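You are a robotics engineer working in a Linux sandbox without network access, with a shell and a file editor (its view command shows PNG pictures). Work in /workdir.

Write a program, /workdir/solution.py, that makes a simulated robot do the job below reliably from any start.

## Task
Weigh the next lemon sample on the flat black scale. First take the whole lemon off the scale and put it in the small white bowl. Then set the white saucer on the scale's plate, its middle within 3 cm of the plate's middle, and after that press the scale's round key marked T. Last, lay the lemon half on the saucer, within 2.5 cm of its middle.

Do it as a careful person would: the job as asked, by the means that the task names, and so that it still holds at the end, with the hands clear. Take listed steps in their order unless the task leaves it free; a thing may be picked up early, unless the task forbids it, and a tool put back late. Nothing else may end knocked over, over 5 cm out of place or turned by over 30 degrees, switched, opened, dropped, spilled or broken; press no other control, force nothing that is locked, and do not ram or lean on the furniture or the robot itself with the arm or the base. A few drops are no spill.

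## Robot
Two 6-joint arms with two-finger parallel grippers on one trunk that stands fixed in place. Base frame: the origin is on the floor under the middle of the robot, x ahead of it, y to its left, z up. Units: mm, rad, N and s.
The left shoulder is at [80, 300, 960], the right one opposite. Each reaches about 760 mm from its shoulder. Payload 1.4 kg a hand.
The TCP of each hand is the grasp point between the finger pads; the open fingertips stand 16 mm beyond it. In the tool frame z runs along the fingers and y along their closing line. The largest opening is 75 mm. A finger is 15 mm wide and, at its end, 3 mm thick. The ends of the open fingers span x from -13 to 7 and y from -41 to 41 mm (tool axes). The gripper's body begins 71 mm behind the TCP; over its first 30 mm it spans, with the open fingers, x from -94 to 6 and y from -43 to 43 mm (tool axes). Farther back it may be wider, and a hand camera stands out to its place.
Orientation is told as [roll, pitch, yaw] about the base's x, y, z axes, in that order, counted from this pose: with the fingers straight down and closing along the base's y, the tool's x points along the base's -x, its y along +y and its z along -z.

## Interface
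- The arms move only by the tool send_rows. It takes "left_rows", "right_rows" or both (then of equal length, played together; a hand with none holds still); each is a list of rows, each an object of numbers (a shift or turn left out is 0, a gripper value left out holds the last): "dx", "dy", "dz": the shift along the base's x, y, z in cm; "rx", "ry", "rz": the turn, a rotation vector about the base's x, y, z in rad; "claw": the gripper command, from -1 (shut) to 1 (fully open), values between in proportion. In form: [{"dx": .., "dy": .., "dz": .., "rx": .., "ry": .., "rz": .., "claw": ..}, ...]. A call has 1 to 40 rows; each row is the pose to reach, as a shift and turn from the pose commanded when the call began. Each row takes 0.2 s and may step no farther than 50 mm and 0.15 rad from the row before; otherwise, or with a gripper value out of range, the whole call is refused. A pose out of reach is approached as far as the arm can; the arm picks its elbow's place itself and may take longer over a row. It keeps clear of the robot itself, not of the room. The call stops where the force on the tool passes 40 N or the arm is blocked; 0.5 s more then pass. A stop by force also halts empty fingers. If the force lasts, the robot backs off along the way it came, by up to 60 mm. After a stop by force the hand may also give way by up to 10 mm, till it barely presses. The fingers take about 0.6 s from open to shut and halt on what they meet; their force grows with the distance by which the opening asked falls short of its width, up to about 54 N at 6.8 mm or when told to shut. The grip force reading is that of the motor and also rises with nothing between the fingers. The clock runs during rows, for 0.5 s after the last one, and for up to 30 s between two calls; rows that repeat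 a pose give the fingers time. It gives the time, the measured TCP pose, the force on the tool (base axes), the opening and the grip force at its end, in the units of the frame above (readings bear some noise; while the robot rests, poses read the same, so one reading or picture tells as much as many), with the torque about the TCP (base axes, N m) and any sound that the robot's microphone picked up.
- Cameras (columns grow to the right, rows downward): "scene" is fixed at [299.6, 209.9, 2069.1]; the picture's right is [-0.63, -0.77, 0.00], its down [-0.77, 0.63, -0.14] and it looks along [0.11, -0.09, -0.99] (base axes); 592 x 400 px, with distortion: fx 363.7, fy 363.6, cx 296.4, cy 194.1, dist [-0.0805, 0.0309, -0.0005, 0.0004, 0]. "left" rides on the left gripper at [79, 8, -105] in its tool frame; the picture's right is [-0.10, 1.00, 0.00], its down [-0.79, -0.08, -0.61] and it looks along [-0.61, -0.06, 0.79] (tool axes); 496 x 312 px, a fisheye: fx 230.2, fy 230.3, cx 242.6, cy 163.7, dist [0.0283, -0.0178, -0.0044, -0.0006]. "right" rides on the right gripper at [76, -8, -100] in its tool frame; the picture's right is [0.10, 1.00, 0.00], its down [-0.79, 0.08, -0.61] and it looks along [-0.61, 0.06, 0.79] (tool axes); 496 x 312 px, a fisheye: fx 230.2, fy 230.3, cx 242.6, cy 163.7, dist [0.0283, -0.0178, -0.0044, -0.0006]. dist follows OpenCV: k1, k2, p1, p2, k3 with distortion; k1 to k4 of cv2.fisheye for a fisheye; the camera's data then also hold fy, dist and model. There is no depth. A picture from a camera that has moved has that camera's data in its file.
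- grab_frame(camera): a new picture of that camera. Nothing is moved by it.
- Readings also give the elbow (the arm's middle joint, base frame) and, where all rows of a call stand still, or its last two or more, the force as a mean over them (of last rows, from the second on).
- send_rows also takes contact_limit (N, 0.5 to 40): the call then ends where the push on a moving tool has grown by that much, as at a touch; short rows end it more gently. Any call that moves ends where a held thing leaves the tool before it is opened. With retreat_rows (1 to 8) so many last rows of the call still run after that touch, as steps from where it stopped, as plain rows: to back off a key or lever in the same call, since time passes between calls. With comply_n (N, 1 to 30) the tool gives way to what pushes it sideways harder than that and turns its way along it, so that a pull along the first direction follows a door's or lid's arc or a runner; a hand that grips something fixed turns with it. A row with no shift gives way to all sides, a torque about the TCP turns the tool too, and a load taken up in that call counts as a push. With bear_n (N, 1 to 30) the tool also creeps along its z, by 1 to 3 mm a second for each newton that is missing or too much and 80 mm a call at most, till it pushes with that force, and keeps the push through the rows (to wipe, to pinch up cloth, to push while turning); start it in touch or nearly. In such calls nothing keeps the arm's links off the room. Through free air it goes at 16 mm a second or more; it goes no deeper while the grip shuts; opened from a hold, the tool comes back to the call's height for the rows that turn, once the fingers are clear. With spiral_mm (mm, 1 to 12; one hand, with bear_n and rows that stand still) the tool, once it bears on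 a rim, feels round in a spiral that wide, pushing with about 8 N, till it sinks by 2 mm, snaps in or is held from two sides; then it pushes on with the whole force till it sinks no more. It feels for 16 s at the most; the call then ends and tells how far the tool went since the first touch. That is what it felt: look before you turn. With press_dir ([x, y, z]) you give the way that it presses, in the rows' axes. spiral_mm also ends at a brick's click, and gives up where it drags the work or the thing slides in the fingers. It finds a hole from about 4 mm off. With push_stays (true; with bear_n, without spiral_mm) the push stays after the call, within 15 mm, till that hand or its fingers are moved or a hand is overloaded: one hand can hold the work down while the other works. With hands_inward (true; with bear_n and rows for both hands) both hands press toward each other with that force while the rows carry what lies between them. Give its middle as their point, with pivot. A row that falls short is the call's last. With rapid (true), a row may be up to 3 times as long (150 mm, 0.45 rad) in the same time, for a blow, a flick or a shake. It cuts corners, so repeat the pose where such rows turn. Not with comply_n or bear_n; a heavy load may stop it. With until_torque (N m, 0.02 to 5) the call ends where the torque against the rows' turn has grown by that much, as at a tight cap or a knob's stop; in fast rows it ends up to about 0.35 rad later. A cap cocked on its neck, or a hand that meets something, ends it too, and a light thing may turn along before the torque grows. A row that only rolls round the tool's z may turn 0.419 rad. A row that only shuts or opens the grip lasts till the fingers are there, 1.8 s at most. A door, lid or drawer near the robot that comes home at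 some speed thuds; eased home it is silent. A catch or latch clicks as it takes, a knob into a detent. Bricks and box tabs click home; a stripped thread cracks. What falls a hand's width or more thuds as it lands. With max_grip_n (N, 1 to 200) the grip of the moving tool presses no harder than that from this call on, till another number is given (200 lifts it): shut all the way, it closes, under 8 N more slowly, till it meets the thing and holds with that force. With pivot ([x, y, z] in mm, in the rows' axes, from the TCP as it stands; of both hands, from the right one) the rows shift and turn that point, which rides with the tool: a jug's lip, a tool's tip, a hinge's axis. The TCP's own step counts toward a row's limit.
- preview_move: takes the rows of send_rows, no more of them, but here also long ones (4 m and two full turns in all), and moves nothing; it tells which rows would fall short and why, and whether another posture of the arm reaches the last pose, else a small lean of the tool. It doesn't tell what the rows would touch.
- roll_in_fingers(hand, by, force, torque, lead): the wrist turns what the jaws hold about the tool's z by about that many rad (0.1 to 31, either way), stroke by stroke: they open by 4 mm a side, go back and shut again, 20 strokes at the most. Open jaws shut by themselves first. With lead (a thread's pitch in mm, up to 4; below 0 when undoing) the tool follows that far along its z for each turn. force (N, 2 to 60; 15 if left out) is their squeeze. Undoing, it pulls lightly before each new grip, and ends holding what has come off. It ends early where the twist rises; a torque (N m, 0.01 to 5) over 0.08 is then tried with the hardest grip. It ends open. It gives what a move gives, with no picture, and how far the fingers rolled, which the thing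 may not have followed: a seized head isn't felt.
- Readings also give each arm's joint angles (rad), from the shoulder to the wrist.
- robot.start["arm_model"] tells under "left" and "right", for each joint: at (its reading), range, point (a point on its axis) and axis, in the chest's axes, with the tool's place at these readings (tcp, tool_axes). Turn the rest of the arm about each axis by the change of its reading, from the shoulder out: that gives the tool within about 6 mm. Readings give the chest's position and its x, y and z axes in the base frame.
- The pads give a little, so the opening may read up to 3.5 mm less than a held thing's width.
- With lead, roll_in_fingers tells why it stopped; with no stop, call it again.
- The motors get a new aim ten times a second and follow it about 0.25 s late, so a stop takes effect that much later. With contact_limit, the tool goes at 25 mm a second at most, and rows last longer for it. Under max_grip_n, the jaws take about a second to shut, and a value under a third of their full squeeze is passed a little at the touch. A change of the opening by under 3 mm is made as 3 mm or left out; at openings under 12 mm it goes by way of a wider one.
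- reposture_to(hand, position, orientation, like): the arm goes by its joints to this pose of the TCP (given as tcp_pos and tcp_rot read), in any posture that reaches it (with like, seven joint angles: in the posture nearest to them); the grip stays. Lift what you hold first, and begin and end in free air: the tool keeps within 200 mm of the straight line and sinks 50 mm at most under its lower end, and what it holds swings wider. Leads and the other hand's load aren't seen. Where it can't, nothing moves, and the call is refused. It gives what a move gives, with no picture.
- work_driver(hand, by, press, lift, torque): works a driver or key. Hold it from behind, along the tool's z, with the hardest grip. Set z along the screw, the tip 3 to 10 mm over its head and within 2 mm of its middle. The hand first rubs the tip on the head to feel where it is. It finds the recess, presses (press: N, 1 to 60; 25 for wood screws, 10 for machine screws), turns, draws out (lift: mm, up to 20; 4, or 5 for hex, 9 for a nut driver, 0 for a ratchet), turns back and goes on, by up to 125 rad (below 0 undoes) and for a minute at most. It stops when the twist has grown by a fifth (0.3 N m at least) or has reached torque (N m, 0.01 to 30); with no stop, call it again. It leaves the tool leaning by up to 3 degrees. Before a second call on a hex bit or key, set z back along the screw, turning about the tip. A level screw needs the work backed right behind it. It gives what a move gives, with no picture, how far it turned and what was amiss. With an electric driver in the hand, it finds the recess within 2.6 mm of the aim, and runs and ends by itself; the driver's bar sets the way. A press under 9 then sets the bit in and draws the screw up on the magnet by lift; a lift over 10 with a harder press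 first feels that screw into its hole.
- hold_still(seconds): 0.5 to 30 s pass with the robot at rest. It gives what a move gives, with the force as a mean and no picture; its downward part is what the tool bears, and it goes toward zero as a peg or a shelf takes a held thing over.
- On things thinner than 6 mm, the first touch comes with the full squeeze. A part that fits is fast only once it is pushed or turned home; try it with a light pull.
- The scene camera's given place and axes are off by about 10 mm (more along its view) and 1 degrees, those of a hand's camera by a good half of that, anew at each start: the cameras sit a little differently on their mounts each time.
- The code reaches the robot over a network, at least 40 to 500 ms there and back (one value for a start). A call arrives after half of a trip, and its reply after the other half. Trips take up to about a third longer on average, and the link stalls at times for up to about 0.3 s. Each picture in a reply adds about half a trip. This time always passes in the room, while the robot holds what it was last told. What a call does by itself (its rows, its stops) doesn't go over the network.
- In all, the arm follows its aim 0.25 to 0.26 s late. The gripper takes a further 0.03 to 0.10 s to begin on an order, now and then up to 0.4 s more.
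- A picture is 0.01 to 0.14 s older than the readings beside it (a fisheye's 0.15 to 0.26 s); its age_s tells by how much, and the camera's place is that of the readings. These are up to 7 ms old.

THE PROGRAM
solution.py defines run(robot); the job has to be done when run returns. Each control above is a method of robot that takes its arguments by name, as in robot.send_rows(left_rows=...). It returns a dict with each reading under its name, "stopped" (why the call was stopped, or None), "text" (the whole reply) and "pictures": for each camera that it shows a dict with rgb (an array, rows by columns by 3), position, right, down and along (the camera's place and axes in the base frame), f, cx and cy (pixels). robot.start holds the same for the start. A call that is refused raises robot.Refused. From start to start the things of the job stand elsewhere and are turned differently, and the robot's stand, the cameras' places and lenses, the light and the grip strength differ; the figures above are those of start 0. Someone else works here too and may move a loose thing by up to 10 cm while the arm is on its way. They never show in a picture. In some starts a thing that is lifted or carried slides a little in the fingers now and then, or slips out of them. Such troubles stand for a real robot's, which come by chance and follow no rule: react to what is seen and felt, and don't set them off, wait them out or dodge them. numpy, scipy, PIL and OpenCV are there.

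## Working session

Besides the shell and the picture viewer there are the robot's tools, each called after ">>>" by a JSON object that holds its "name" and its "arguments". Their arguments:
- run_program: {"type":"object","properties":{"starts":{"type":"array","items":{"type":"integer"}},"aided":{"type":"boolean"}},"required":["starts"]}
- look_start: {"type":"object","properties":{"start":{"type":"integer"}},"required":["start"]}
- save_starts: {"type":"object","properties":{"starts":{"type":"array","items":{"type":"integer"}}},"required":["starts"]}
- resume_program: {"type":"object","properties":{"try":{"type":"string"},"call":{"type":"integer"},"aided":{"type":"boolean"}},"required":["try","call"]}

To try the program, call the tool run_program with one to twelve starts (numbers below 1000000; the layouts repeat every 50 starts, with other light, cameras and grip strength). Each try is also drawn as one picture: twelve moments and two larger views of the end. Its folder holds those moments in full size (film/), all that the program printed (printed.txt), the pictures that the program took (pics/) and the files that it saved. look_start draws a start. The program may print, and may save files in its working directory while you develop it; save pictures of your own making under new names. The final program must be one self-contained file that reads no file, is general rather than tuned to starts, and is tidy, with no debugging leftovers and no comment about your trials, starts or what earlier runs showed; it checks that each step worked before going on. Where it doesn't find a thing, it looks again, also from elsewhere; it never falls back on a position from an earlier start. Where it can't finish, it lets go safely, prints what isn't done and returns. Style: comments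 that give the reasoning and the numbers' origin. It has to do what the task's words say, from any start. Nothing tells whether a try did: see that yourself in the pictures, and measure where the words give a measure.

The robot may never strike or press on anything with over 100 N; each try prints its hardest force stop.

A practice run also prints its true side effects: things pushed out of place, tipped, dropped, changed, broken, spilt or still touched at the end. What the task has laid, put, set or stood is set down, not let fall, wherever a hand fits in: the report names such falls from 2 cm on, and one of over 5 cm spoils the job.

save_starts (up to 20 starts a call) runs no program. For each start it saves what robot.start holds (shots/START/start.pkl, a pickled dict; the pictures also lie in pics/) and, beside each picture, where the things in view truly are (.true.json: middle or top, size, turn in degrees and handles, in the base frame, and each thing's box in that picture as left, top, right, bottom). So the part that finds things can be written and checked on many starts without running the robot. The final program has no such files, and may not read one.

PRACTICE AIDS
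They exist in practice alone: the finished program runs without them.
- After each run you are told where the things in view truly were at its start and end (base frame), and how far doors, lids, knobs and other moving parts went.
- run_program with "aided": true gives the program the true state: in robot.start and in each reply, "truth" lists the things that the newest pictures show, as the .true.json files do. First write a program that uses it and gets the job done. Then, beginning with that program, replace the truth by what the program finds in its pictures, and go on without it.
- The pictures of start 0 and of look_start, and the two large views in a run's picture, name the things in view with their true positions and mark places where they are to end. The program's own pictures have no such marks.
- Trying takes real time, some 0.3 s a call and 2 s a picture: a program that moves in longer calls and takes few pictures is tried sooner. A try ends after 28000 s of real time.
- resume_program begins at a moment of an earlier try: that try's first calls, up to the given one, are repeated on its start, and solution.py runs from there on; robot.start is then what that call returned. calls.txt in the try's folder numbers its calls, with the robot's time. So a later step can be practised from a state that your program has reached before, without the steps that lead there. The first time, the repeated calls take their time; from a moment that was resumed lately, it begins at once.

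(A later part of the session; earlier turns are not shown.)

```bash
cd /workdir; cat src/p1_geometry.py src/p2_vision.py
```

```text
"""Weigh a lemon half: whole lemon into the bowl, saucer onto the scale, tare, half onto the saucer.

The cameras and the arms' readings are all off by more than a grasp allows, so the program fits
the things' outlines in every picture and feeds the fits into one Kalman filter. That filter holds
where the things are and how each arm and the scene camera err. Grasps are chosen by search over
hand orientations, since the things stand near the end of the arms' reach. The job is a loop that
looks, then does the first step that does not hold yet; so a slip or a moved thing is simply redone.

Units are mm, rad and N. A pose is (position, 3x3 axes).
"""
from collections import namedtuple

import cv2
import numpy as np
from scipy.spatial.transform import Rotation

DEG = np.pi / 180
UP = np.array([0.0, 0.0, 1.0])
HANDS = ("left", "right")


class Setback(Exception):
    """A step went wrong in a way that a fresh look and another attempt may mend."""


def unit(v):
    return v / np.maximum(np.linalg.norm(v, axis=-1, keepdims=True), 1e-9)


def turn(rotvec):
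    return Rotation.from_rotvec(rotvec).as_matrix()


def turn_of(axes):
    return Rotation.from_matrix(axes).as_rotvec()


def level(v):
    """The horizontal part of v."""
    return v * [1.0, 1.0, 0.0]


def slope(sine):
    return np.arcsin(np.clip(np.abs(sine), 0.0, 1.0))


def excess(value, limit):
    return np.maximum(value - limit, 0.0)


def grid(*axes):
    return np.stack(np.meshgrid(*axes, indexing="ij"), -1).reshape(-1, len(axes))


def apply(axes, vectors):
    return np.einsum("...ij,...j->...i", axes, vectors)


# ---------------------------------------------------------------------------------------------
# Arm kinematics. Lengths and ranges are those of robot.start["arm_model"]. Joints, in order:
# yaw, shoulder, elbow, wrist pitch, wrist side swing, roll; the same signs serve for both arms.
# ---------------------------------------------------------------------------------------------
ARM_BASE = {"left": np.array([60.0, 300.0, 960.0]), "right": np.array([60.0, -300.0, 960.0])}
SHOULDER_OUT, UPPER_ARM, FOREARM, WRIST, TOOL_LENGTH, TOOL_OFFSET = 20.0, 264.0, 252.2, 73.9, 166.5, 43.7
ELBOW_STRAIGHT = 0.2402
JOINT_LOW = np.array([-2.58, -1.536, 0.035, -1.536, -1.536, -2.059])
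JOINT_HIGH = np.array([2.58, 2.059, 3.054, 1.536, 1.536, 2.059])
FINGERS_DOWN = np.diag([-1.0, 1.0, -1.0])
OPEN = 75.0


def arm_chain(hand, joints):
    """The shoulder, elbow, wrist, the tool's root and the TCP, and the tool's axes."""
    yaw, shoulder, elbow, pitch, side, roll = np.moveaxis(np.asarray(joints)[..., None], -2, 0)
    out = np.concatenate([np.cos(yaw), np.sin(yaw), 0 * yaw], -1)

    def heading(angle):
        return np.sin(angle) * out + np.cos(angle) * UP

    total = shoulder + elbow + pitch
    z = np.cos(side) * heading(total) + np.sin(side) * np.cross(UP, out)
    unrolled = heading(total + np.pi / 2)
    x = np.cos(roll) * unrolled + np.sin(roll) * np.cross(z, unrolled)
    links = [ARM_BASE[hand] + SHOULDER_OUT * out, UPPER_ARM * heading(shoulder),
             FOREARM * heading(shoulder + elbow - ELBOW_STRAIGHT), WRIST * heading(total),
             TOOL_LENGTH * z + TOOL_OFFSET * x]
    return np.cumsum(links, axis=0), np.stack([x, np.cross(z, x), z], -1)


def forward(hand, joints):
    points, axes = arm_chain(hand, joints)
    return points[-1], axes


def inverse(hand, position, axes):
    """Elbow-up joints for a pose; beyond reach the elbow comes out straight."""
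    x, z = axes[..., 0], axes[..., 2]
    root = position - TOOL_LENGTH * z - TOOL_OFFSET * x - ARM_BASE[hand]
    yaw = np.arctan2(root[..., 1], root[..., 0])
    cos, sin = np.cos(yaw), np.sin(yaw)
    side = np.arcsin(np.clip(z[..., 1] * cos - z[..., 0] * sin, -1, 1))
    total = np.arctan2(z[..., 0] * cos + z[..., 1] * sin, z[..., 2]) % (2 * np.pi)
    out = np.hypot(root[..., 0], root[..., 1]) - SHOULDER_OUT - WRIST * np.sin(total)
    up = root[..., 2] - WRIST * np.cos(total)
    bend = np.arccos(np.clip((out**2 + up**2 - UPPER_ARM**2 - FOREARM**2) / (2 * UPPER_ARM * FOREARM), -1, 1))
    shoulder = np.arctan2(out, up) - np.arctan2(FOREARM * np.sin(bend), UPPER_ARM + FOREARM * np.cos(bend))
    elbow = bend + ELBOW_STRAIGHT
    unrolled = np.stack([np.cos(total) * cos, np.cos(total) * sin, -np.sin(total)], -1)
    roll = np.arctan2(np.sum(np.cross(unrolled, x) * z, -1), np.sum(unrolled * x, -1))
    return np.stack([yaw, shoulder, elbow, total - shoulder - elbow, side, roll], -1)


def leaning(azimuth, tilt, roll=0.0):
    """Tool axes with the fingers tilted from straight down toward an azimuth, then rolled."""
    angles = np.stack(np.broadcast_arrays(azimuth, -np.asarray(tilt), -np.asarray(roll)), -1)
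    return Rotation.from_euler("ZYZ", angles).as_matrix() @ FINGERS_DOWN


def azimuth_from(hand, point):
    away = point - ARM_BASE[hand]
    return np.arctan2(away[..., 1], away[..., 0])


def read_pose(reading, hand):
    axes = Rotation.from_euler("xyz", reading[hand + "_tcp_rot"]).as_matrix() @ FINGERS_DOWN
    return np.array(reading[hand + "_tcp_pos"], float), axes


# The gripper as balls (x, y, z, radius) in the tool frame, from the stated spans and from side
# views of it. A finger's y counts from its inner face. The last three are the camera and its stick.
FINGER_BALLS = np.array([(5, 1.5, 14, 1.5), (-5, 1.5, 13, 1.5), (-12, 2, 6, 2), (6, 2, 3, 2), (5, 3, -9, 3),
                         (-23, 3, -8, 3), (4, 5, -22, 5), (-35, 5, -24, 5), (2, 9, -38, 7), (-50, 8, -42, 7),
                         (2, 17, -57, 7), (-42, 17, -58, 7), (-88, 17, -58, 7)], float)
BODY_BALLS = np.array([(0, 37, -78, 8), (0, -37, -78, 8), (-88, 37, -78, 8), (-88, -37, -78, 8),
                       (-44, 0, -100, 33), (-44, 0, -140, 31), (-44, 0, -180, 33),
                       (30, 0, -123, 6), (60, 0, -120, 6), (88, 0, -115, 20)], float)
FINGERTIP = np.array([6.5, 0.0, 15.5])


def gripper_balls(opening):
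    finger = FINGER_BALLS + [0, opening / 2, 0, 0]
    return np.vstack([finger, finger * [1, -1, 1, 1], BODY_BALLS])


# ---------------------------------------------------------------------------------------------
# The things. Their sizes were measured in hand-camera pictures. The counter's top is put at a
# fixed height of the filter's frame; the robot's height against it is estimated.
# ---------------------------------------------------------------------------------------------
COUNTER = 920.0


def revolved(profile, count):
    """Points on the rings (radius, z) about the z axis."""
    angle = np.linspace(0, 2 * np.pi, count, endpoint=False)
    return np.vstack([np.c_[r * np.cos(angle), r * np.sin(angle), np.full(count, z)][:count if r else 1]
                      for r, z in profile])


class Shape:
    """A round thing: its hull, the lit part of that for outlines, and for distances a core line with a skin.

    A dish also has a floor, the height at which things rest in it, within a radius of its middle.
    """

    least_support = 0.62  # the share of its outline that has to show as edges; the rest may be in shade

    def __init__(self, colour, hull, core, skin, lit_from=-np.inf, floor=None, hollow=0.0):
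        self.colour, self.skin, self.floor, self.hollow = colour, skin, floor, hollow
        self.mouth = revolved([(hull[-1][0] - 4, hull[-1][1])], 24)
        self.points = revolved(hull, 48)
        self.lit = self.points[self.points[:, 2] >= lit_from]
        self.core = np.array(core, float)
        self.radius = np.linalg.norm(self.points[:, :2], axis=1).max()
        self.balls = np.pad(revolved(core, 12), ((0, 0), (0, 1)), constant_values=skin)

    def distance(self, points):
        flat = np.stack([np.hypot(points[..., 0], points[..., 1]), points[..., 2]], -1)
        nearest = np.inf
        for a, b in zip(self.core, self.core[1:]):
            along = np.clip((flat - a) @ (b - a) / np.sum((b - a) ** 2), 0, 1)
            nearest = np.minimum(nearest, np.linalg.norm(flat - a - along[..., None] * (b - a), axis=-1))
        return nearest - self.skin


class ScaleShape:
    """Black on a black counter, the scale is known by its lit display, whose middle is its origin.

    x runs from the display toward the plate, y to the left, and the plate is at z = 0.
    """

    colour, radius, height = "white", 85.0, 18.0
    least_support = 0.85  # the display is never in shade, and a lamp's glare has edges of its own
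    points = lit = grid([-12.3, 12.3], [-30.3, 30.3], [0.0])
    plate = np.array([104.0, 0.0, 0.0])
    key = np.array([0.0, -55.0, 3.0])
    middle, half_size = np.array([86.0, 0.0]), np.array([110.0, 85.0])

    def beside(self, points):
        return (np.abs(points[..., :2] - self.middle) - self.half_size).max(-1)

    def distance(self, points):
        beside, above = self.beside(points), points[..., 2]
        body = np.hypot(excess(beside, 0), excess(above, 0)) + np.minimum(np.maximum(beside, above), 0)
        return np.minimum(body, np.linalg.norm(points - self.key + 7 * UP, axis=-1) - 11)


# The lemon's origin is its middle and z its long axis; the others' is under the middle of the foot.
LEMON_RINGS = [(28.8, 6), (26.9, 17), (21.4, 28), (11.8, 36), (5.5, 40)]
SCALE = ScaleShape()
SHAPES = {
    "lemon": Shape("yellow", [(r, z * end) for r, z in LEMON_RINGS for end in (-1, 1)], [(0, -14), (0, 14)], 29),
    "half": Shape("yellow", [(28.1, 0), (27.7, 8), (25.6, 15.5), (21.5, 23.3), (14.6, 30), (7.8, 35), (3, 37)],
                  [(0, 26), (12, 19), (17, 12), (0, 12)], 12),
    "bowl": Shape("white", [(19, 0), (31.2, 6), (40.5, 13), (44.6, 22), (47, 32), (49.8, 41), (49, 43)],
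                  [(0, 4), (17, 4), (29, 8), (38, 15), (42, 24), (47, 41)], 3, floor=5.0, hollow=35.0),
    # The saucer's underside is as dark as the counter, so its outline is that of its rim.
    "saucer": Shape("white", [(33, 0), (71.2, 16), (75, 18), (74, 20)], [(0, 4), (33, 4), (72, 17)], 3,
                    lit_from=17, floor=6.5, hollow=65.0),
    "scale": SCALE,
}


def lying(name, yaw=0.0):
    """The axes of a thing as it normally rests."""
    return turn(yaw * UP) @ (turn([0, np.pi / 2, 0]) if name == "lemon" else np.eye(3))


def depth_below_origin(name, axis_up):
    """How far a thing's lowest point lies under its origin, given the upward part of its z axis."""
    points = SHAPES[name].points[::12]
    axis_up = np.asarray(axis_up)[..., None]
    radii = np.hypot(points[:, 0], points[:, 1])
    return (radii * np.sqrt(excess(1, axis_up**2)) - points[:, 2] * axis_up).max(-1)


# ---------------------------------------------------------------------------------------------
# Fitting outlines in one picture. All of this works in the camera's frame.
# ---------------------------------------------------------------------------------------------
OUTLINE_POINTS = 56
# Ranges of the edge search in pixels, round by round: it narrows as the fit closes in.
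SEARCH_RANGES = (5.0, 4.0, 3.0, 2.5, 2.0, 2.0)
# A step of this many grey levels over two pixels is an edge: several times the pictures' grain.
EDGE_STEP = 14.0

# change is the shift and turn from the expected pose, information its inverse covariance from
# the edges alone, seen the share of the outline in view, support the share of that which has an edge.
Fit = namedtuple("Fit", "change information seen support")


def sample(image, pixels):
    flat = pixels.reshape(-1, pixels.shape[-2], 2).astype(np.float32)
    parts = [cv2.remap(image, part, None, cv2.INTER_LINEAR)
             for part in np.array_split(flat, len(flat) // 30000 + 1)]  # remap takes under 2**15 rows
    return np.concatenate(parts).reshape(pixels.shape[:-1] + image.shape[2:])


class View:
    """A picture with its lens, its colour channels and a mask of where it shows the room."""

    def __init__(self, camera, picture):
        self.camera, self.lens = camera, picture
        self.rgb = rgb = picture["rgb"].astype(np.float32)
        self.channel = {"yellow": (rgb[..., 0] + rgb[..., 1]) / 2 - rgb[..., 2],
                        "white": rgb.min(2), "dark": 255 - rgb.max(2)}
        self.gradient = {}
        for colour, image in self.channel.items():
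            soft = cv2.GaussianBlur(image, (0, 0), 1.2)
            rise = np.dstack([cv2.Sobel(soft, -1, 1, 0), cv2.Sobel(soft, -1, 0, 1)]) / 8
            # Saturated, so that a faint edge counts nearly as much as a glaring one, but grain does not.
            self.gradient[colour] = rise / (np.linalg.norm(rise, axis=2, keepdims=True) + 6)
        rows, columns = np.indices(rgb.shape[:2])
        self.mask = np.zeros(rgb.shape[:2], np.float32)
        self.mask[3:-3, 3:-3] = 1
        if picture.get("model") == "fisheye":  # its image circle ends 62 degrees off the axis
            self.mask[np.hypot(columns - picture["cx"], rows - picture["cy"]) > 1.05 * picture["f"]] = 0

    def project(self, points):
        lens, k = self.lens, self.lens["dist"]
        x, y, z = points[..., 0], points[..., 1], points[..., 2]
        if lens.get("model") == "fisheye":
            radius = np.hypot(x, y) + 1e-9
            angle = np.minimum(np.arctan2(radius, z), 1.4)  # the polynomial folds back farther out
            a2 = angle**2
            gain = angle * (1 + a2 * (k[0] + a2 * (k[1] + a2 * (k[2] + a2 * k[3])))) / radius
            u, v = x * gain, y * gain
        else:
            x, y = x / np.maximum(z, 1), y / np.maximum(z, 1)
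            r2 = x * x + y * y
            gain = 1 + r2 * (k[0] + r2 * (k[1] + r2 * k[4]))
            u = x * gain + 2 * k[2] * x * y + k[3] * (r2 + 2 * x * x)
            v = y * gain + 2 * k[3] * x * y + k[2] * (r2 + 2 * y * y)
        return np.stack([lens["f"] * u + lens["cx"], lens["fy"] * v + lens["cy"]], -1)

    def blank(self, mask, points, border):
        """Blank the convex hull of points in mask."""
        points = points[unit(points)[:, 2] > 0.2]
        if len(points) >= 3:
            hull = cv2.convexHull(np.clip(self.project(points), -2000, 2000).round().astype(np.int32))
            cv2.fillConvexPoly(mask, hull, 0)
            cv2.polylines(mask, [hull], True, 0, 2 * border)

    def has_colour(self, colour, pixels):
        red, green, blue = np.moveaxis(sample(self.rgb, pixels), -1, 0)
        if colour == "white":
            return blue > np.maximum(70, 0.55 * np.maximum(red, green))
        # Orange card and wood have less green than a lit lemon, and more blue than a shaded one.
        hue = np.where(green > 0.68 * red, blue < 0.5 * green, (green > 0.55 * red) & (blue < 0.2 * green))
        return hue & (green > 45) & (green < 1.2 * red)

    def normals(self, points, tangents):
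        along = unit(self.project(points + 0.2 * tangents) - self.project(points))
        return along[:, ::-1] * [1, -1]


def hull_outline(body):
    """A function that gives points and tangents along the silhouette of the convex body at a pose."""
    def outline(position, axes):
        points = position + body @ axes.T
        ray = unit(points.mean(0))
        across = unit(np.cross([0.0, 1.0, 0.0], ray))
        flat = np.c_[points @ across, points @ np.cross(ray, across)] / np.maximum(points @ ray, 1)[:, None]
        loop = cv2.convexHull(flat.astype(np.float32), returnPoints=False)[:, 0]
        loop = np.r_[loop, loop[0]]
        run = np.r_[0, np.cumsum(np.linalg.norm(np.diff(flat[loop], axis=0), axis=1) + 1e-9)]
        at = (np.arange(OUTLINE_POINTS) + 0.5) / OUTLINE_POINTS * run[-1]
        side = np.searchsorted(run, at) - 1
        start, step = points[loop[side]], points[loop[side + 1]] - points[loop[side]]
        return start + step * ((at - run[side]) / np.diff(run)[side])[:, None], unit(step)
    return outline


# The edges that a finger shows its own camera (tool frame, y from the inner face), triangulated
# from pictures at several openings: the outer edge up to the tip, the tip, and the inner edge.
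FINGER_EDGES = ([(8.4, 15.7, -36), (8.7, 9.3, -22), (7.7, 5.4, -8), (8.2, 3.4, 4), (8.1, 1.9, 11)],
                [(6.5, 2.1, 15.5), (6.5, 0.9, 15.5)],
                [(-6.3, 0.1, 14), (-12.8, 0, 7), (-27.2, 0.7, -10), (-36, 1.3, -20)])


def finger_outline(opening):
    """Like hull_outline, for both fingers; the origin is FINGERTIP, between the two tips."""
    points, tangents = [], []
    for side in (-1, 1):
        for edge in FINGER_EDGES:
            corners = (np.array(edge) + [0, opening / 2, 0]) * [1, side, 1] - FINGERTIP
            for a, b in zip(corners, corners[1:]):
                points += [a + (b - a) * t for t in (0.125, 0.375, 0.625, 0.875)]
                tangents += [-side * unit(b - a)] * 4
    return lambda position, axes: (position + points @ axes.T, tangents @ axes.T)


def coarse_shift(view, mask, colour, outline, pose, covariance):
    """The shift, within 3.5 sigma, that lays the outline on the most edges; and its score."""
    points, tangents = outline(*pose)
    normals = view.normals(points, tangents)
    middle = points.mean(0)
    ray, distance = unit(middle), np.linalg.norm(middle)
    size = np.linalg.norm(points - middle, axis=1).mean() / distance
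    # Pixels per mm: a shift along the ray moves the outline only by the change of its size.
    pixels = view.lens["f"] / distance * (np.eye(3) - (1 - size) * np.outer(ray, ray))
    variances, directions = np.linalg.eigh(pixels @ covariance[:3, :3] @ pixels)
    sigmas = np.sqrt(np.maximum(variances, 1e-6))
    steps = grid(*[1.5 * np.arange(-n, n + 1) for n in np.minimum(3.5 * sigmas / 1.5, 50).astype(int)])
    strain = np.sum((steps / sigmas) ** 2, 1)
    steps, strain = steps[strain < 3.5**2], strain[strain < 3.5**2]
    shifts = steps @ directions.T @ np.linalg.inv(pixels)
    at = view.project(points.astype(np.float32) + shifts[:, None].astype(np.float32))
    edge = np.maximum(-np.sum(sample(view.gradient[colour], at) * normals, -1), 0)
    # Clutter scores about 0.2 a point, so hidden points are left neutral at that.
    score = np.mean((edge - 0.2) * sample(mask, at), 1) - 0.004 * strain
    return shifts[score.argmax()], score.max()


def fit_outline(view, mask, colour, outline, pose, covariance):
    """Fit a pose to the picture's edges, held to the expected pose by its covariance."""
    change = np.r_[coarse_shift(view, mask, colour, outline, pose, covariance)[0], 0, 0, 0]
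    prior, image = np.linalg.inv(covariance), view.channel[colour]
    for reach in SEARCH_RANGES:
        position = pose[0] + change[:3]
        points, tangents = outline(position, turn(change[3:]) @ pose[1])
        pixels, normals = view.project(points), view.normals(points, tangents)
        offsets = np.arange(-reach, reach + 0.1, 0.25)
        line, across = pixels[:, None] + normals[:, None] * offsets[:, None], normals[:, None]
        drop = sample(image, line - across) - sample(image, line + across)
        top = np.maximum(drop - 0.85 * drop.max(1, keepdims=True), 0) + 1e-9
        miss = top @ offsets / top.sum(1)
        seen = sample(mask, pixels[None])[0] > 0.9
        found = seen & (drop.max(1) > EDGE_STEP) & (np.abs(miss) < reach - 0.4)
        rate = np.stack([np.sum((view.project(points + 0.1 * e) - pixels) * normals, 1) for e in np.eye(3)], 1) / 0.1
        jacobian = np.c_[rate, np.cross(points - position, rate)]
        # The shapes are good to about 0.5 mm and the edges to 0.3 px, but neighbouring points err
        # together, so each counts as three times worse.
        error = np.hypot(0.3, 0.5 * np.linalg.norm(rate, axis=1))
        weight = found / (3 * error) ** 2 / (1 + (miss / np.maximum(error, reach - 1.5)) ** 2)
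        information = jacobian.T @ (jacobian * weight[:, None])
        change = np.linalg.solve(information + prior, jacobian.T @ (weight * (miss + jacobian @ change)))
    close = found & (np.abs(miss) < 0.4 + 1.5 * error)
    return Fit(change, information, seen.mean(), close.sum() / max(seen.sum(), 1))


def convincing(fit, least_support):
    """Enough of the outline is in view, and enough of that lies on edges."""
    return fit.seen >= 0.3 and fit.support >= least_support and fit.seen * fit.support >= 0.27
```

```bash
cd /workdir; cat src/p3_world.py
```

```text
# ---------------------------------------------------------------------------------------------
# What is known of the room and of the robot's own errors
# ---------------------------------------------------------------------------------------------
# Spreads, from the stated errors. An arm errs by steady joint offsets, mostly at the wrist, which
# leave the TCP within some mm in the usual posture; what is left is play that changes as it moves.
SCENE_ERROR = np.array([8, 8, 15, 0.7 * DEG, 0.7 * DEG, 0.8 * DEG])
JOINT_ERROR = np.array([1, 1, 1, 3, 2.5, 3]) * DEG
TCP_ERROR, HEIGHT_ERROR = 6.0, 12.0
PLAY = np.array([1.8, 1.8, 1.8, 0.45 * DEG, 0.45 * DEG, 0.45 * DEG])
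MOUNT_ERROR = np.array([5, 5, 8, 0.4 * DEG, 0.4 * DEG, 0.4 * DEG])
USUAL_JOINTS = np.array([0.0, 0.3, 1.5, 1.2, 0.0, 0.0])
# Nothing farther than this from both arms' bases can be worked on.
WORK_RADIUS = 800.0


def spread(sideways, height, tilt, yaw):
    return np.array([sideways, sideways, height, tilt * DEG, tilt * DEG, yaw * DEG])


def pose_change(pose, reference):
    return np.r_[pose[0] - reference[0], turn_of(pose[1] @ reference[1].T)]


def changed(pose, change):
    return pose[0] + change[:3], turn(change[3:]) @ pose[1]


def compose(frame, pose):
    return frame[0] + frame[1] @ pose[0], frame[1] @ pose[1]


def within(frame, pose):
    return (pose[0] - frame[0]) @ frame[1], frame[1].T @ pose[1]


def camera_of(picture):
    axes = Rotation.from_matrix(np.stack([picture["right"], picture["down"], picture["along"]], 1)).as_matrix()
    return np.array(picture["position"], float), axes


class World:
    """A Kalman filter over the things' poses and the errors of the scene camera and the arms."""

    def __init__(self, start):
        sizes = {"scene": 6, **{hand: 9 for hand in HANDS}, **{hand + " play": 6 for hand in HANDS},
                 **{name: 6 for name in SHAPES}}
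        ends = np.cumsum(list(sizes.values()))
        self.slot = {key: np.arange(end - size, end) for (key, size), end in zip(sizes.items(), ends)}
        self.state = np.zeros(ends[-1])
        self.scene = camera_of(start["pictures"]["scene"])
        self.mount = {hand: within(read_pose(start, hand), camera_of(start["pictures"][hand])) for hand in HANDS}
        self.anchor = {}  # thing -> the pose from which its state counts; in the tool frame while held
        self.holder = {}  # thing -> hand
        self.home = {}  # thing -> where it last stood on the bare counter
        self.joints, self.opening = {}, {}
        self.note(start)
        self.last_view = dict(self.joints)

        root = np.zeros((ends[-1], ends[-1] + 1))  # the last column: the robot's height, common to all
        root[np.ix_(self.slot["scene"], self.slot["scene"])] = np.diag(SCENE_ERROR)
        root[self.slot["scene"][:3], -1] = HEIGHT_ERROR * self.scene[1][2]
        for hand in HANDS:
            offsets, shift, play = self.slot[hand][:6], self.slot[hand][6:], self.slot[hand + " play"]
            moved = forward(hand, USUAL_JOINTS + np.diag(JOINT_ERROR))[0] - forward(hand, USUAL_JOINTS)[0]
            root[offsets, offsets], root[shift, shift], root[play, play] = JOINT_ERROR, TCP_ERROR, PLAY
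            root[np.ix_(shift, offsets)] = -moved.T
            root[shift[2], -1] = HEIGHT_ERROR
        self.covariance = root @ root.T

    def note(self, reading):
        for hand in HANDS:
            self.joints[hand] = inverse(hand, *read_pose(reading, hand))
            self.opening[hand] = reading[hand + "_finger_gap"]

    # -- poses

    def tool(self, hand, joints=None):
        """The tool's true pose at the joints as the motors read them."""
        error, play = self.state[self.slot[hand]], self.state[self.slot[hand + " play"]]
        position, axes = forward(hand, (self.joints[hand] if joints is None else joints) + error[:6])
        return position + error[6:] + play[:3], turn(play[3:]) @ axes

    def joints_for(self, hand, position, axes):
        """The joint readings at which the tool truly has this pose, and the elbow's least bend there."""
        error, play = self.state[self.slot[hand]], self.state[self.slot[hand + " play"]]
        true = inverse(hand, position - error[6:] - play[:3], turn(-play[3:]) @ axes)
        return true - error[:6], true[..., 2] - max(error[2], 0) - ELBOW_STRAIGHT

    def camera(self, camera):
        if camera in HANDS:
            return compose(self.tool(camera), self.mount[camera])
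        error = self.state[self.slot["scene"]]
        return compose(self.scene, (error[:3], turn(error[3:])))

    def own_pose(self, name):
        return changed(self.anchor[name], self.state[self.slot[name]])

    def pose(self, name):
        own = self.own_pose(name)
        return compose(self.tool(self.holder[name]), own) if name in self.holder else own

    def place(self, name, local=(0.0, 0.0, 0.0)):
        position, axes = self.pose(name)
        return position + axes @ local

    def local(self, name, points):
        position, axes = self.pose(name)
        return (points - position) @ axes

    def standing(self):
        return [name for name in self.anchor if name not in self.holder]

    def held_by(self, hand):
        return next((name for name, holder in self.holder.items() if holder == hand), None)

    def dish_under(self, name, point):
        """The dish in which a piece of fruit at this point lies, or over which it is held; else None."""
        dishes = [dish for dish in ("bowl", "saucer") if name in ("lemon", "half") and dish in self.standing()]
        return next((dish for dish in dishes if np.linalg.norm(level(point - self.place(dish))) < SHAPES[dish].hollow), None)

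    def floor_under(self, name, point):
        """The height of what would carry that thing at this point, and how sure that height is."""
        dish = self.dish_under(name, point)
        if dish:
            return self.place(dish)[2] + SHAPES[dish].floor, 4.0
        if name == "scale":
            return COUNTER + SCALE.height, 0.3
        if "scale" not in self.anchor:
            return COUNTER + SCALE.height / 2, SCALE.height / 2
        beside = SCALE.beside(self.local("scale", point))
        astride = -20 < beside < SHAPES[name].radius - 5 if name == "saucer" else abs(beside) < 12
        return COUNTER + SCALE.height * (beside < 0), 7.0 if astride else 0.5

    def resting(self, name, point, axes):
        floor, doubt = self.floor_under(name, point)
        depth = 0 if name == "scale" else depth_below_origin(name, axes[2, 2])
        return (level(point) + (floor + depth) * UP, axes), doubt

    # -- the filter

    def reset(self, name, pose, sigmas, holder=None):
        slot = self.slot[name]
        self.holder.pop(name, None)
        if holder:
            self.holder[name] = holder
        self.anchor[name], self.state[slot] = pose, 0
        self.covariance[slot], self.covariance[:, slot] = 0, 0
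        self.loosen(name, sigmas)

    def loosen(self, key, sigmas):
        self.covariance[self.slot[key], self.slot[key]] += np.square(sigmas)

    def forget(self, name):
        self.anchor.pop(name, None)
        self.holder.pop(name, None)

    def take(self, name, hand, grip):
        """The closing fingers have drawn the thing to their middle, and turned it a little."""
        position, axes = grip
        if name == "saucer":  # its wall now lies along the fingers
            wall = turn(20 * DEG * unit(np.cross(axes[:, 2], [0, 0, 1]))) @ axes[:, 2]
            twist = turn(np.cross(wall, [0, np.sign(wall[1]), 0]))
            position, axes = twist @ position, twist @ axes
        else:
            position = position - [0, position[1] + (12 * axes[1, 2] if name == "half" else 0), 0]
        self.reset(name, (position, axes), np.r_[[3] * 3, [4 * DEG] * 3], hand)

    def set_down(self, name, doubt):
        """The thing has left the fingers and rests within about doubt of where it was."""
        position, axes = self.pose(name)
        self.rest(name, position, axes, doubt, 4 if name == "lemon" else 1, 8)

    def rest(self, name, position, axes, sideways, tilt, yaw):
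        self.forget(name)
        heading = axes[:, 2 if name == "lemon" else 0]
        pose, doubt = self.resting(name, position, lying(name, np.arctan2(heading[1], heading[0])))
        self.reset(name, pose, spread(sideways, doubt, tilt * max(doubt / 1.5, 1), yaw))

    def expected(self, camera, name):
        """A thing's pose in a camera's frame, its rates by the state, and its covariance."""
        pose = within(self.camera(camera), self.pose(name))
        rates, state = np.zeros((6, len(self.state))), self.state
        for part in {camera, name, self.holder.get(name, name)}:
            for index in np.r_[self.slot[part], self.slot.get(part + " play", [])].astype(int):
                self.state = state.copy()
                self.state[index] += 1e-4
                rates[:, index] = pose_change(within(self.camera(camera), self.pose(name)), pose) / 1e-4
        self.state = state
        return pose, rates, rates @ self.covariance @ rates.T + np.diag(spread(0.3, 0.3, 0.1, 0.1) ** 2)

    def new_view(self, camera, picture):
        """Wrap a picture and mask the robot in it."""
        view = View(camera, picture)
        eye, axes = self.camera(camera)
        for hand in HANDS:
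            position, tool = self.tool(hand)
            balls = gripper_balls(self.opening[hand])
            corners = balls[:, None, :3] + balls[:, None, 3:] * np.vstack([np.eye(3), -np.eye(3)])
            fingers = len(FINGER_BALLS)
            parts = [corners[:7], corners[6:fingers], corners[fingers:fingers + 7], corners[fingers + 6:2 * fingers],
                     corners[np.r_[fingers - 3:fingers, 2 * fingers - 3:len(balls) - 3]]]
            parts = [position + part.reshape(-1, 3) @ tool.T for part in parts]
            if hand != camera:
                chain = arm_chain(hand, self.joints[hand])[0][:4, None] + grid(*[[-38, 38]] * 3)
                parts += [np.vstack(chain[i:i + 2]) for i in range(3)]
            for part in parts:
                view.blank(view.mask, (part - eye) @ axes, 3)
            # The play is drawn anew as the arm moves: it is mostly forgotten after 150 mm.
            step = pose_change(forward(hand, self.joints[hand]), forward(hand, self.last_view[hand]))
            kept = np.exp(-(np.linalg.norm(step[:3]) + 100 * np.linalg.norm(step[3:])) / 150)
            slot = self.slot[hand + " play"]
            self.state[slot] *= kept
            self.covariance[slot] *= kept
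            self.covariance[:, slot] *= kept
            self.loosen(hand + " play", PLAY * np.sqrt(1.01 - kept**2))
            self.last_view[hand] = self.joints[hand]
        return view

    def mask_for(self, view, name, pose):
        """The view's mask, less the things that are in front of a thing at this pose."""
        mask, camera = view.mask.copy(), self.camera(view.camera)
        distance = np.linalg.norm(pose[0] + pose[1] @ SHAPES[name].points.mean(0))
        dish = self.dish_under(name, compose(camera, pose)[0])
        for other in set(self.anchor) - {name, "scale"}:
            position, axes = within(camera, self.pose(other))
            points = position + SHAPES[other].points[::3] @ axes.T
            if other == dish:  # the fruit shows through its mouth and over it, but not through its near wall
                wall, mouth = np.ones_like(mask), np.ones_like(mask)
                view.blank(wall, points, 2)
                if position @ axes[:, 2] < -SHAPES[dish].mouth[0, 2]:  # the camera is above the rim
                    view.blank(mouth, position + SHAPES[dish].mouth @ axes.T, 1)
                mask *= np.maximum(wall, 1 - mouth)
            elif np.linalg.norm(points.mean(0)) < distance or self.dish_under(other, self.place(other)) == name:
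                view.blank(mask, points, 2)
        return mask

    def sight(self, view, name, least_support=0.0):
        """Update from a thing's outline near its expected place.

        Gives "seen", "hidden", "unclear" (its colour is there, but it is shaded or shifted) or "missing".
        """
        shape = SHAPES[name]
        pose, rates, covariance = self.expected(view.camera, name)
        if unit(pose[0])[2] < 0.4:
            return "hidden"
        mask, outline = self.mask_for(view, name, pose), hull_outline(shape.lit)
        in_view = sample(mask, view.project(outline(*pose)[0])[None]).mean()
        if in_view < 0.2:
            return "hidden"
        fit = fit_outline(view, mask, shape.colour, outline, pose, covariance)
        prior = np.linalg.inv(covariance)
        far_off = fit.change @ prior @ fit.change > 30  # chi-square of 6, 1 in 25000
        if far_off or not convincing(fit, max(least_support, shape.least_support)):
            if in_view < 0.55:
                return "hidden"
            return "unclear" if self.filled(view, mask, name, pose) > 0.5 else "missing"
        gain, target = self.covariance @ rates.T @ prior, changed(pose, fit.change)
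        for _ in range(3):  # repeated, as the errors are large enough to be nonlinear
            self.state += gain @ pose_change(target, within(self.camera(view.camera), self.pose(name)))
        self.covariance -= gain @ (covariance - np.linalg.inv(prior + fit.information)) @ gain.T
        self.covariance = (self.covariance + self.covariance.T) / 2
        self.note_homes()
        return "seen"

    def track(self, view, name):
        """Like sight, for a thing that may have been nudged or have slid in the fingers."""
        before = self.covariance.copy()
        # The wider the search, the likelier a chance fit; so more of the outline has to bear it out.
        for moved, least_support in ((1.3, 0.0), (5, 0.8), (10, 0.85)):
            self.loosen(name, moved * (spread(1, 1, 1.2, 1.2) if name in self.holder else spread(1, 0, 0, 0.4)))
            result = self.sight(view, name, least_support)
            if result == "seen":
                break
            self.covariance = before.copy()
        return result

    def note_homes(self):
        if "scale" in self.anchor:
            places = {name: self.place(name) for name in self.standing()}
            self.home.update({name: at for name, at in places.items() if SCALE.beside(self.local("scale", at)) > 0})

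    def calibrate_mount(self, hand, picture):
        """Place a hand's camera by its own fingers; this needs something bright behind them."""
        view = View(hand, picture)
        tips = within(self.mount[hand], (FINGERTIP, np.eye(3)))
        fit = fit_outline(view, view.mask, "dark", finger_outline(self.opening[hand]), tips, np.diag(MOUNT_ERROR**2))
        if fit.support < 0.8:
            return False
        position, axes = changed(tips, fit.change)
        self.mount[hand] = FINGERTIP - position @ axes, axes.T
        return True

    # -- finding a thing whose place is not known

    def attitudes(self, name):
        """The ways a thing may lie, with how far each guess may be off in tilt and in yaw."""
        if name == "lemon":
            return [(lying(name, yaw), 4, 15) for yaw in np.arange(0, 180, 30) * DEG]
        if name == "scale":
            return [(lying(name, yaw), 0.1, 6) for yaw in np.arange(0, 180, 12) * DEG]
        return [(lying(name), 0.7, 1)]

    def search(self, view, name, area=None):
        """Look for a thing all over the counter, or within area = (point, radius)."""
        shape, camera = SHAPES[name], self.camera(view.camera)
        outline = hull_outline(shape.lit)
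        spots = grid(np.arange(-100, 900, 6.0), np.arange(-1100, 1100, 6.0), [COUNTER + 20])
        keep = np.min([np.linalg.norm(spots - ARM_BASE[hand], axis=1) for hand in HANDS], 0) < WORK_RADIUS
        if area:
            keep &= np.linalg.norm(level(spots - area[0]), axis=1) < area[1]
        spots = spots[keep]
        pixels = view.project((spots - camera[0]) @ camera[1])[:, None]
        spots = spots[(view.has_colour(shape.colour, pixels) & (sample(view.mask, pixels) > 0.5))[:, 0]]
        cell = 24 if name == "scale" else 36
        guesses = []
        for spot in np.unique(np.round(spots / cell), axis=0) * cell:
            for axes, tilt, yaw in self.attitudes(name):
                pose, doubt = self.resting(name, spot, axes)
                sigmas = spread(cell / 3.5, doubt, tilt * max(doubt / 1.5, 1), yaw)
                # A few mm more for the camera's own error, which shows in the thing's size.
                into = np.kron(np.eye(2), camera[1].T)
                covariance = into @ np.diag(sigmas**2 + spread(0, 6, 0.7, 0) ** 2) @ into.T
                seen_as = within(camera, pose)
                shift, score = coarse_shift(view, view.mask, shape.colour, outline, seen_as, covariance)
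                guesses.append((score, (seen_as[0] + shift, seen_as[1]), covariance, tilt, yaw))
        best, best_score = None, 0.0
        for _, pose, covariance, tilt, yaw in sorted(guesses, key=lambda guess: -guess[0])[:14]:
            fit = fit_outline(view, self.mask_for(view, name, pose), shape.colour, outline, pose, covariance)
            pose, score = changed(pose, fit.change), fit.support * np.sqrt(fit.seen)
            if convincing(fit, max(0.75, shape.least_support)) and score > best_score and self.plausible(view, name, pose):
                best, best_score = (compose(camera, pose), tilt, yaw), score
        if best is None:
            return False
        (position, axes), tilt, yaw = best
        if name == "scale":
            contrast = self.key_contrast(view, (position, axes))
            if abs(contrast) < 30:  # grey levels; a T in plain view gives 40 to 200
                return False
            axes = turn(np.pi * UP * (contrast < 0)) @ axes
        before = self.state.copy(), self.covariance.copy(), dict(self.anchor)
        self.rest(name, position, axes, 15, tilt, yaw)
        if self.sight(view, name) == "seen":
            return True
        self.state, self.covariance, self.anchor = before
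        return False

    def find(self, view, name):
        """See a thing where it was; else near there, since others move things by 100 mm at most; else anywhere."""
        if name not in self.anchor:
            under_lemon = name == "scale" and "lemon" in self.anchor
            return self.search(view, name, (self.place("lemon"), 200) if under_lemon else None)
        result = self.track(view, name)
        if result == "missing" or result == "unclear" and name != "scale":  # an unclear display is in glare
            return self.search(view, name, (self.place(name), 150)) or name == "lemon" and self.search(view, name)
        return result == "seen"

    def plausible(self, view, name, pose):
        """The outline is filled with the thing's colour and is not that of a thing known already."""
        middle = compose(self.camera(view.camera), pose)[0]
        twins = [other for other in self.standing() if other != name and SHAPES[other].colour == SHAPES[name].colour
                 and np.linalg.norm(level(self.place(other) - middle)) < 40]
        return not twins and self.filled(view, self.mask_for(view, name, pose), name, pose) > 0.55

    def filled(self, view, mask, name, pose):
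        """The share of a band inside the outline that has the thing's colour; a third may be in deep shade."""
        points = hull_outline(SHAPES[name].lit)(*pose)[0]
        band = view.project(points.mean(0) + 0.7 * (points - points.mean(0)))[None]
        shown = sample(mask, band) > 0.5
        lit = shown & (sample(view.channel["dark"], band) < 180)
        return view.has_colour(SHAPES[name].colour, band)[shown].sum() / max(lit.sum(), shown.sum() * 2 / 3, 1)

    # -- reading the scale's face

    def scale_patch(self, view, pose, xs, ys):
        """Brightness and visibility on a grid of the scale's face."""
        position, axes = within(self.camera(view.camera), pose)
        pixels = view.project(position + grid(xs, ys, [0.0]) @ axes.T).reshape(len(xs), len(ys), 2)
        return sample(view.channel["white"], pixels), sample(self.mask_for(view, "scale", (position, axes)), pixels)

    def key_contrast(self, view, pose):
        """Above zero if the white T is right of the display, as it must be, rather than left of it."""
        steps = np.arange(-10, 10.1, 2)
        right, left = (self.scale_patch(view, pose, steps, steps + y)[0] for y in (SCALE.key[1], -SCALE.key[1]))
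        return (right.max() - np.median(right)) - (left.max() - np.median(left))

    def text_width(self, view):
        """How wide the writing on the display is, or None if the display is not in plain view."""
        across = np.arange(-26, 26.1, 1)
        brightness, shown = self.scale_patch(view, self.pose("scale"), np.arange(-8, 8.1, 1), across)
        ink = (brightness < 0.6 * np.percentile(brightness, 80)).sum(0) >= 2
        return np.ptp(across[ink]) if shown.min() > 0.5 and ink.any() else None
```

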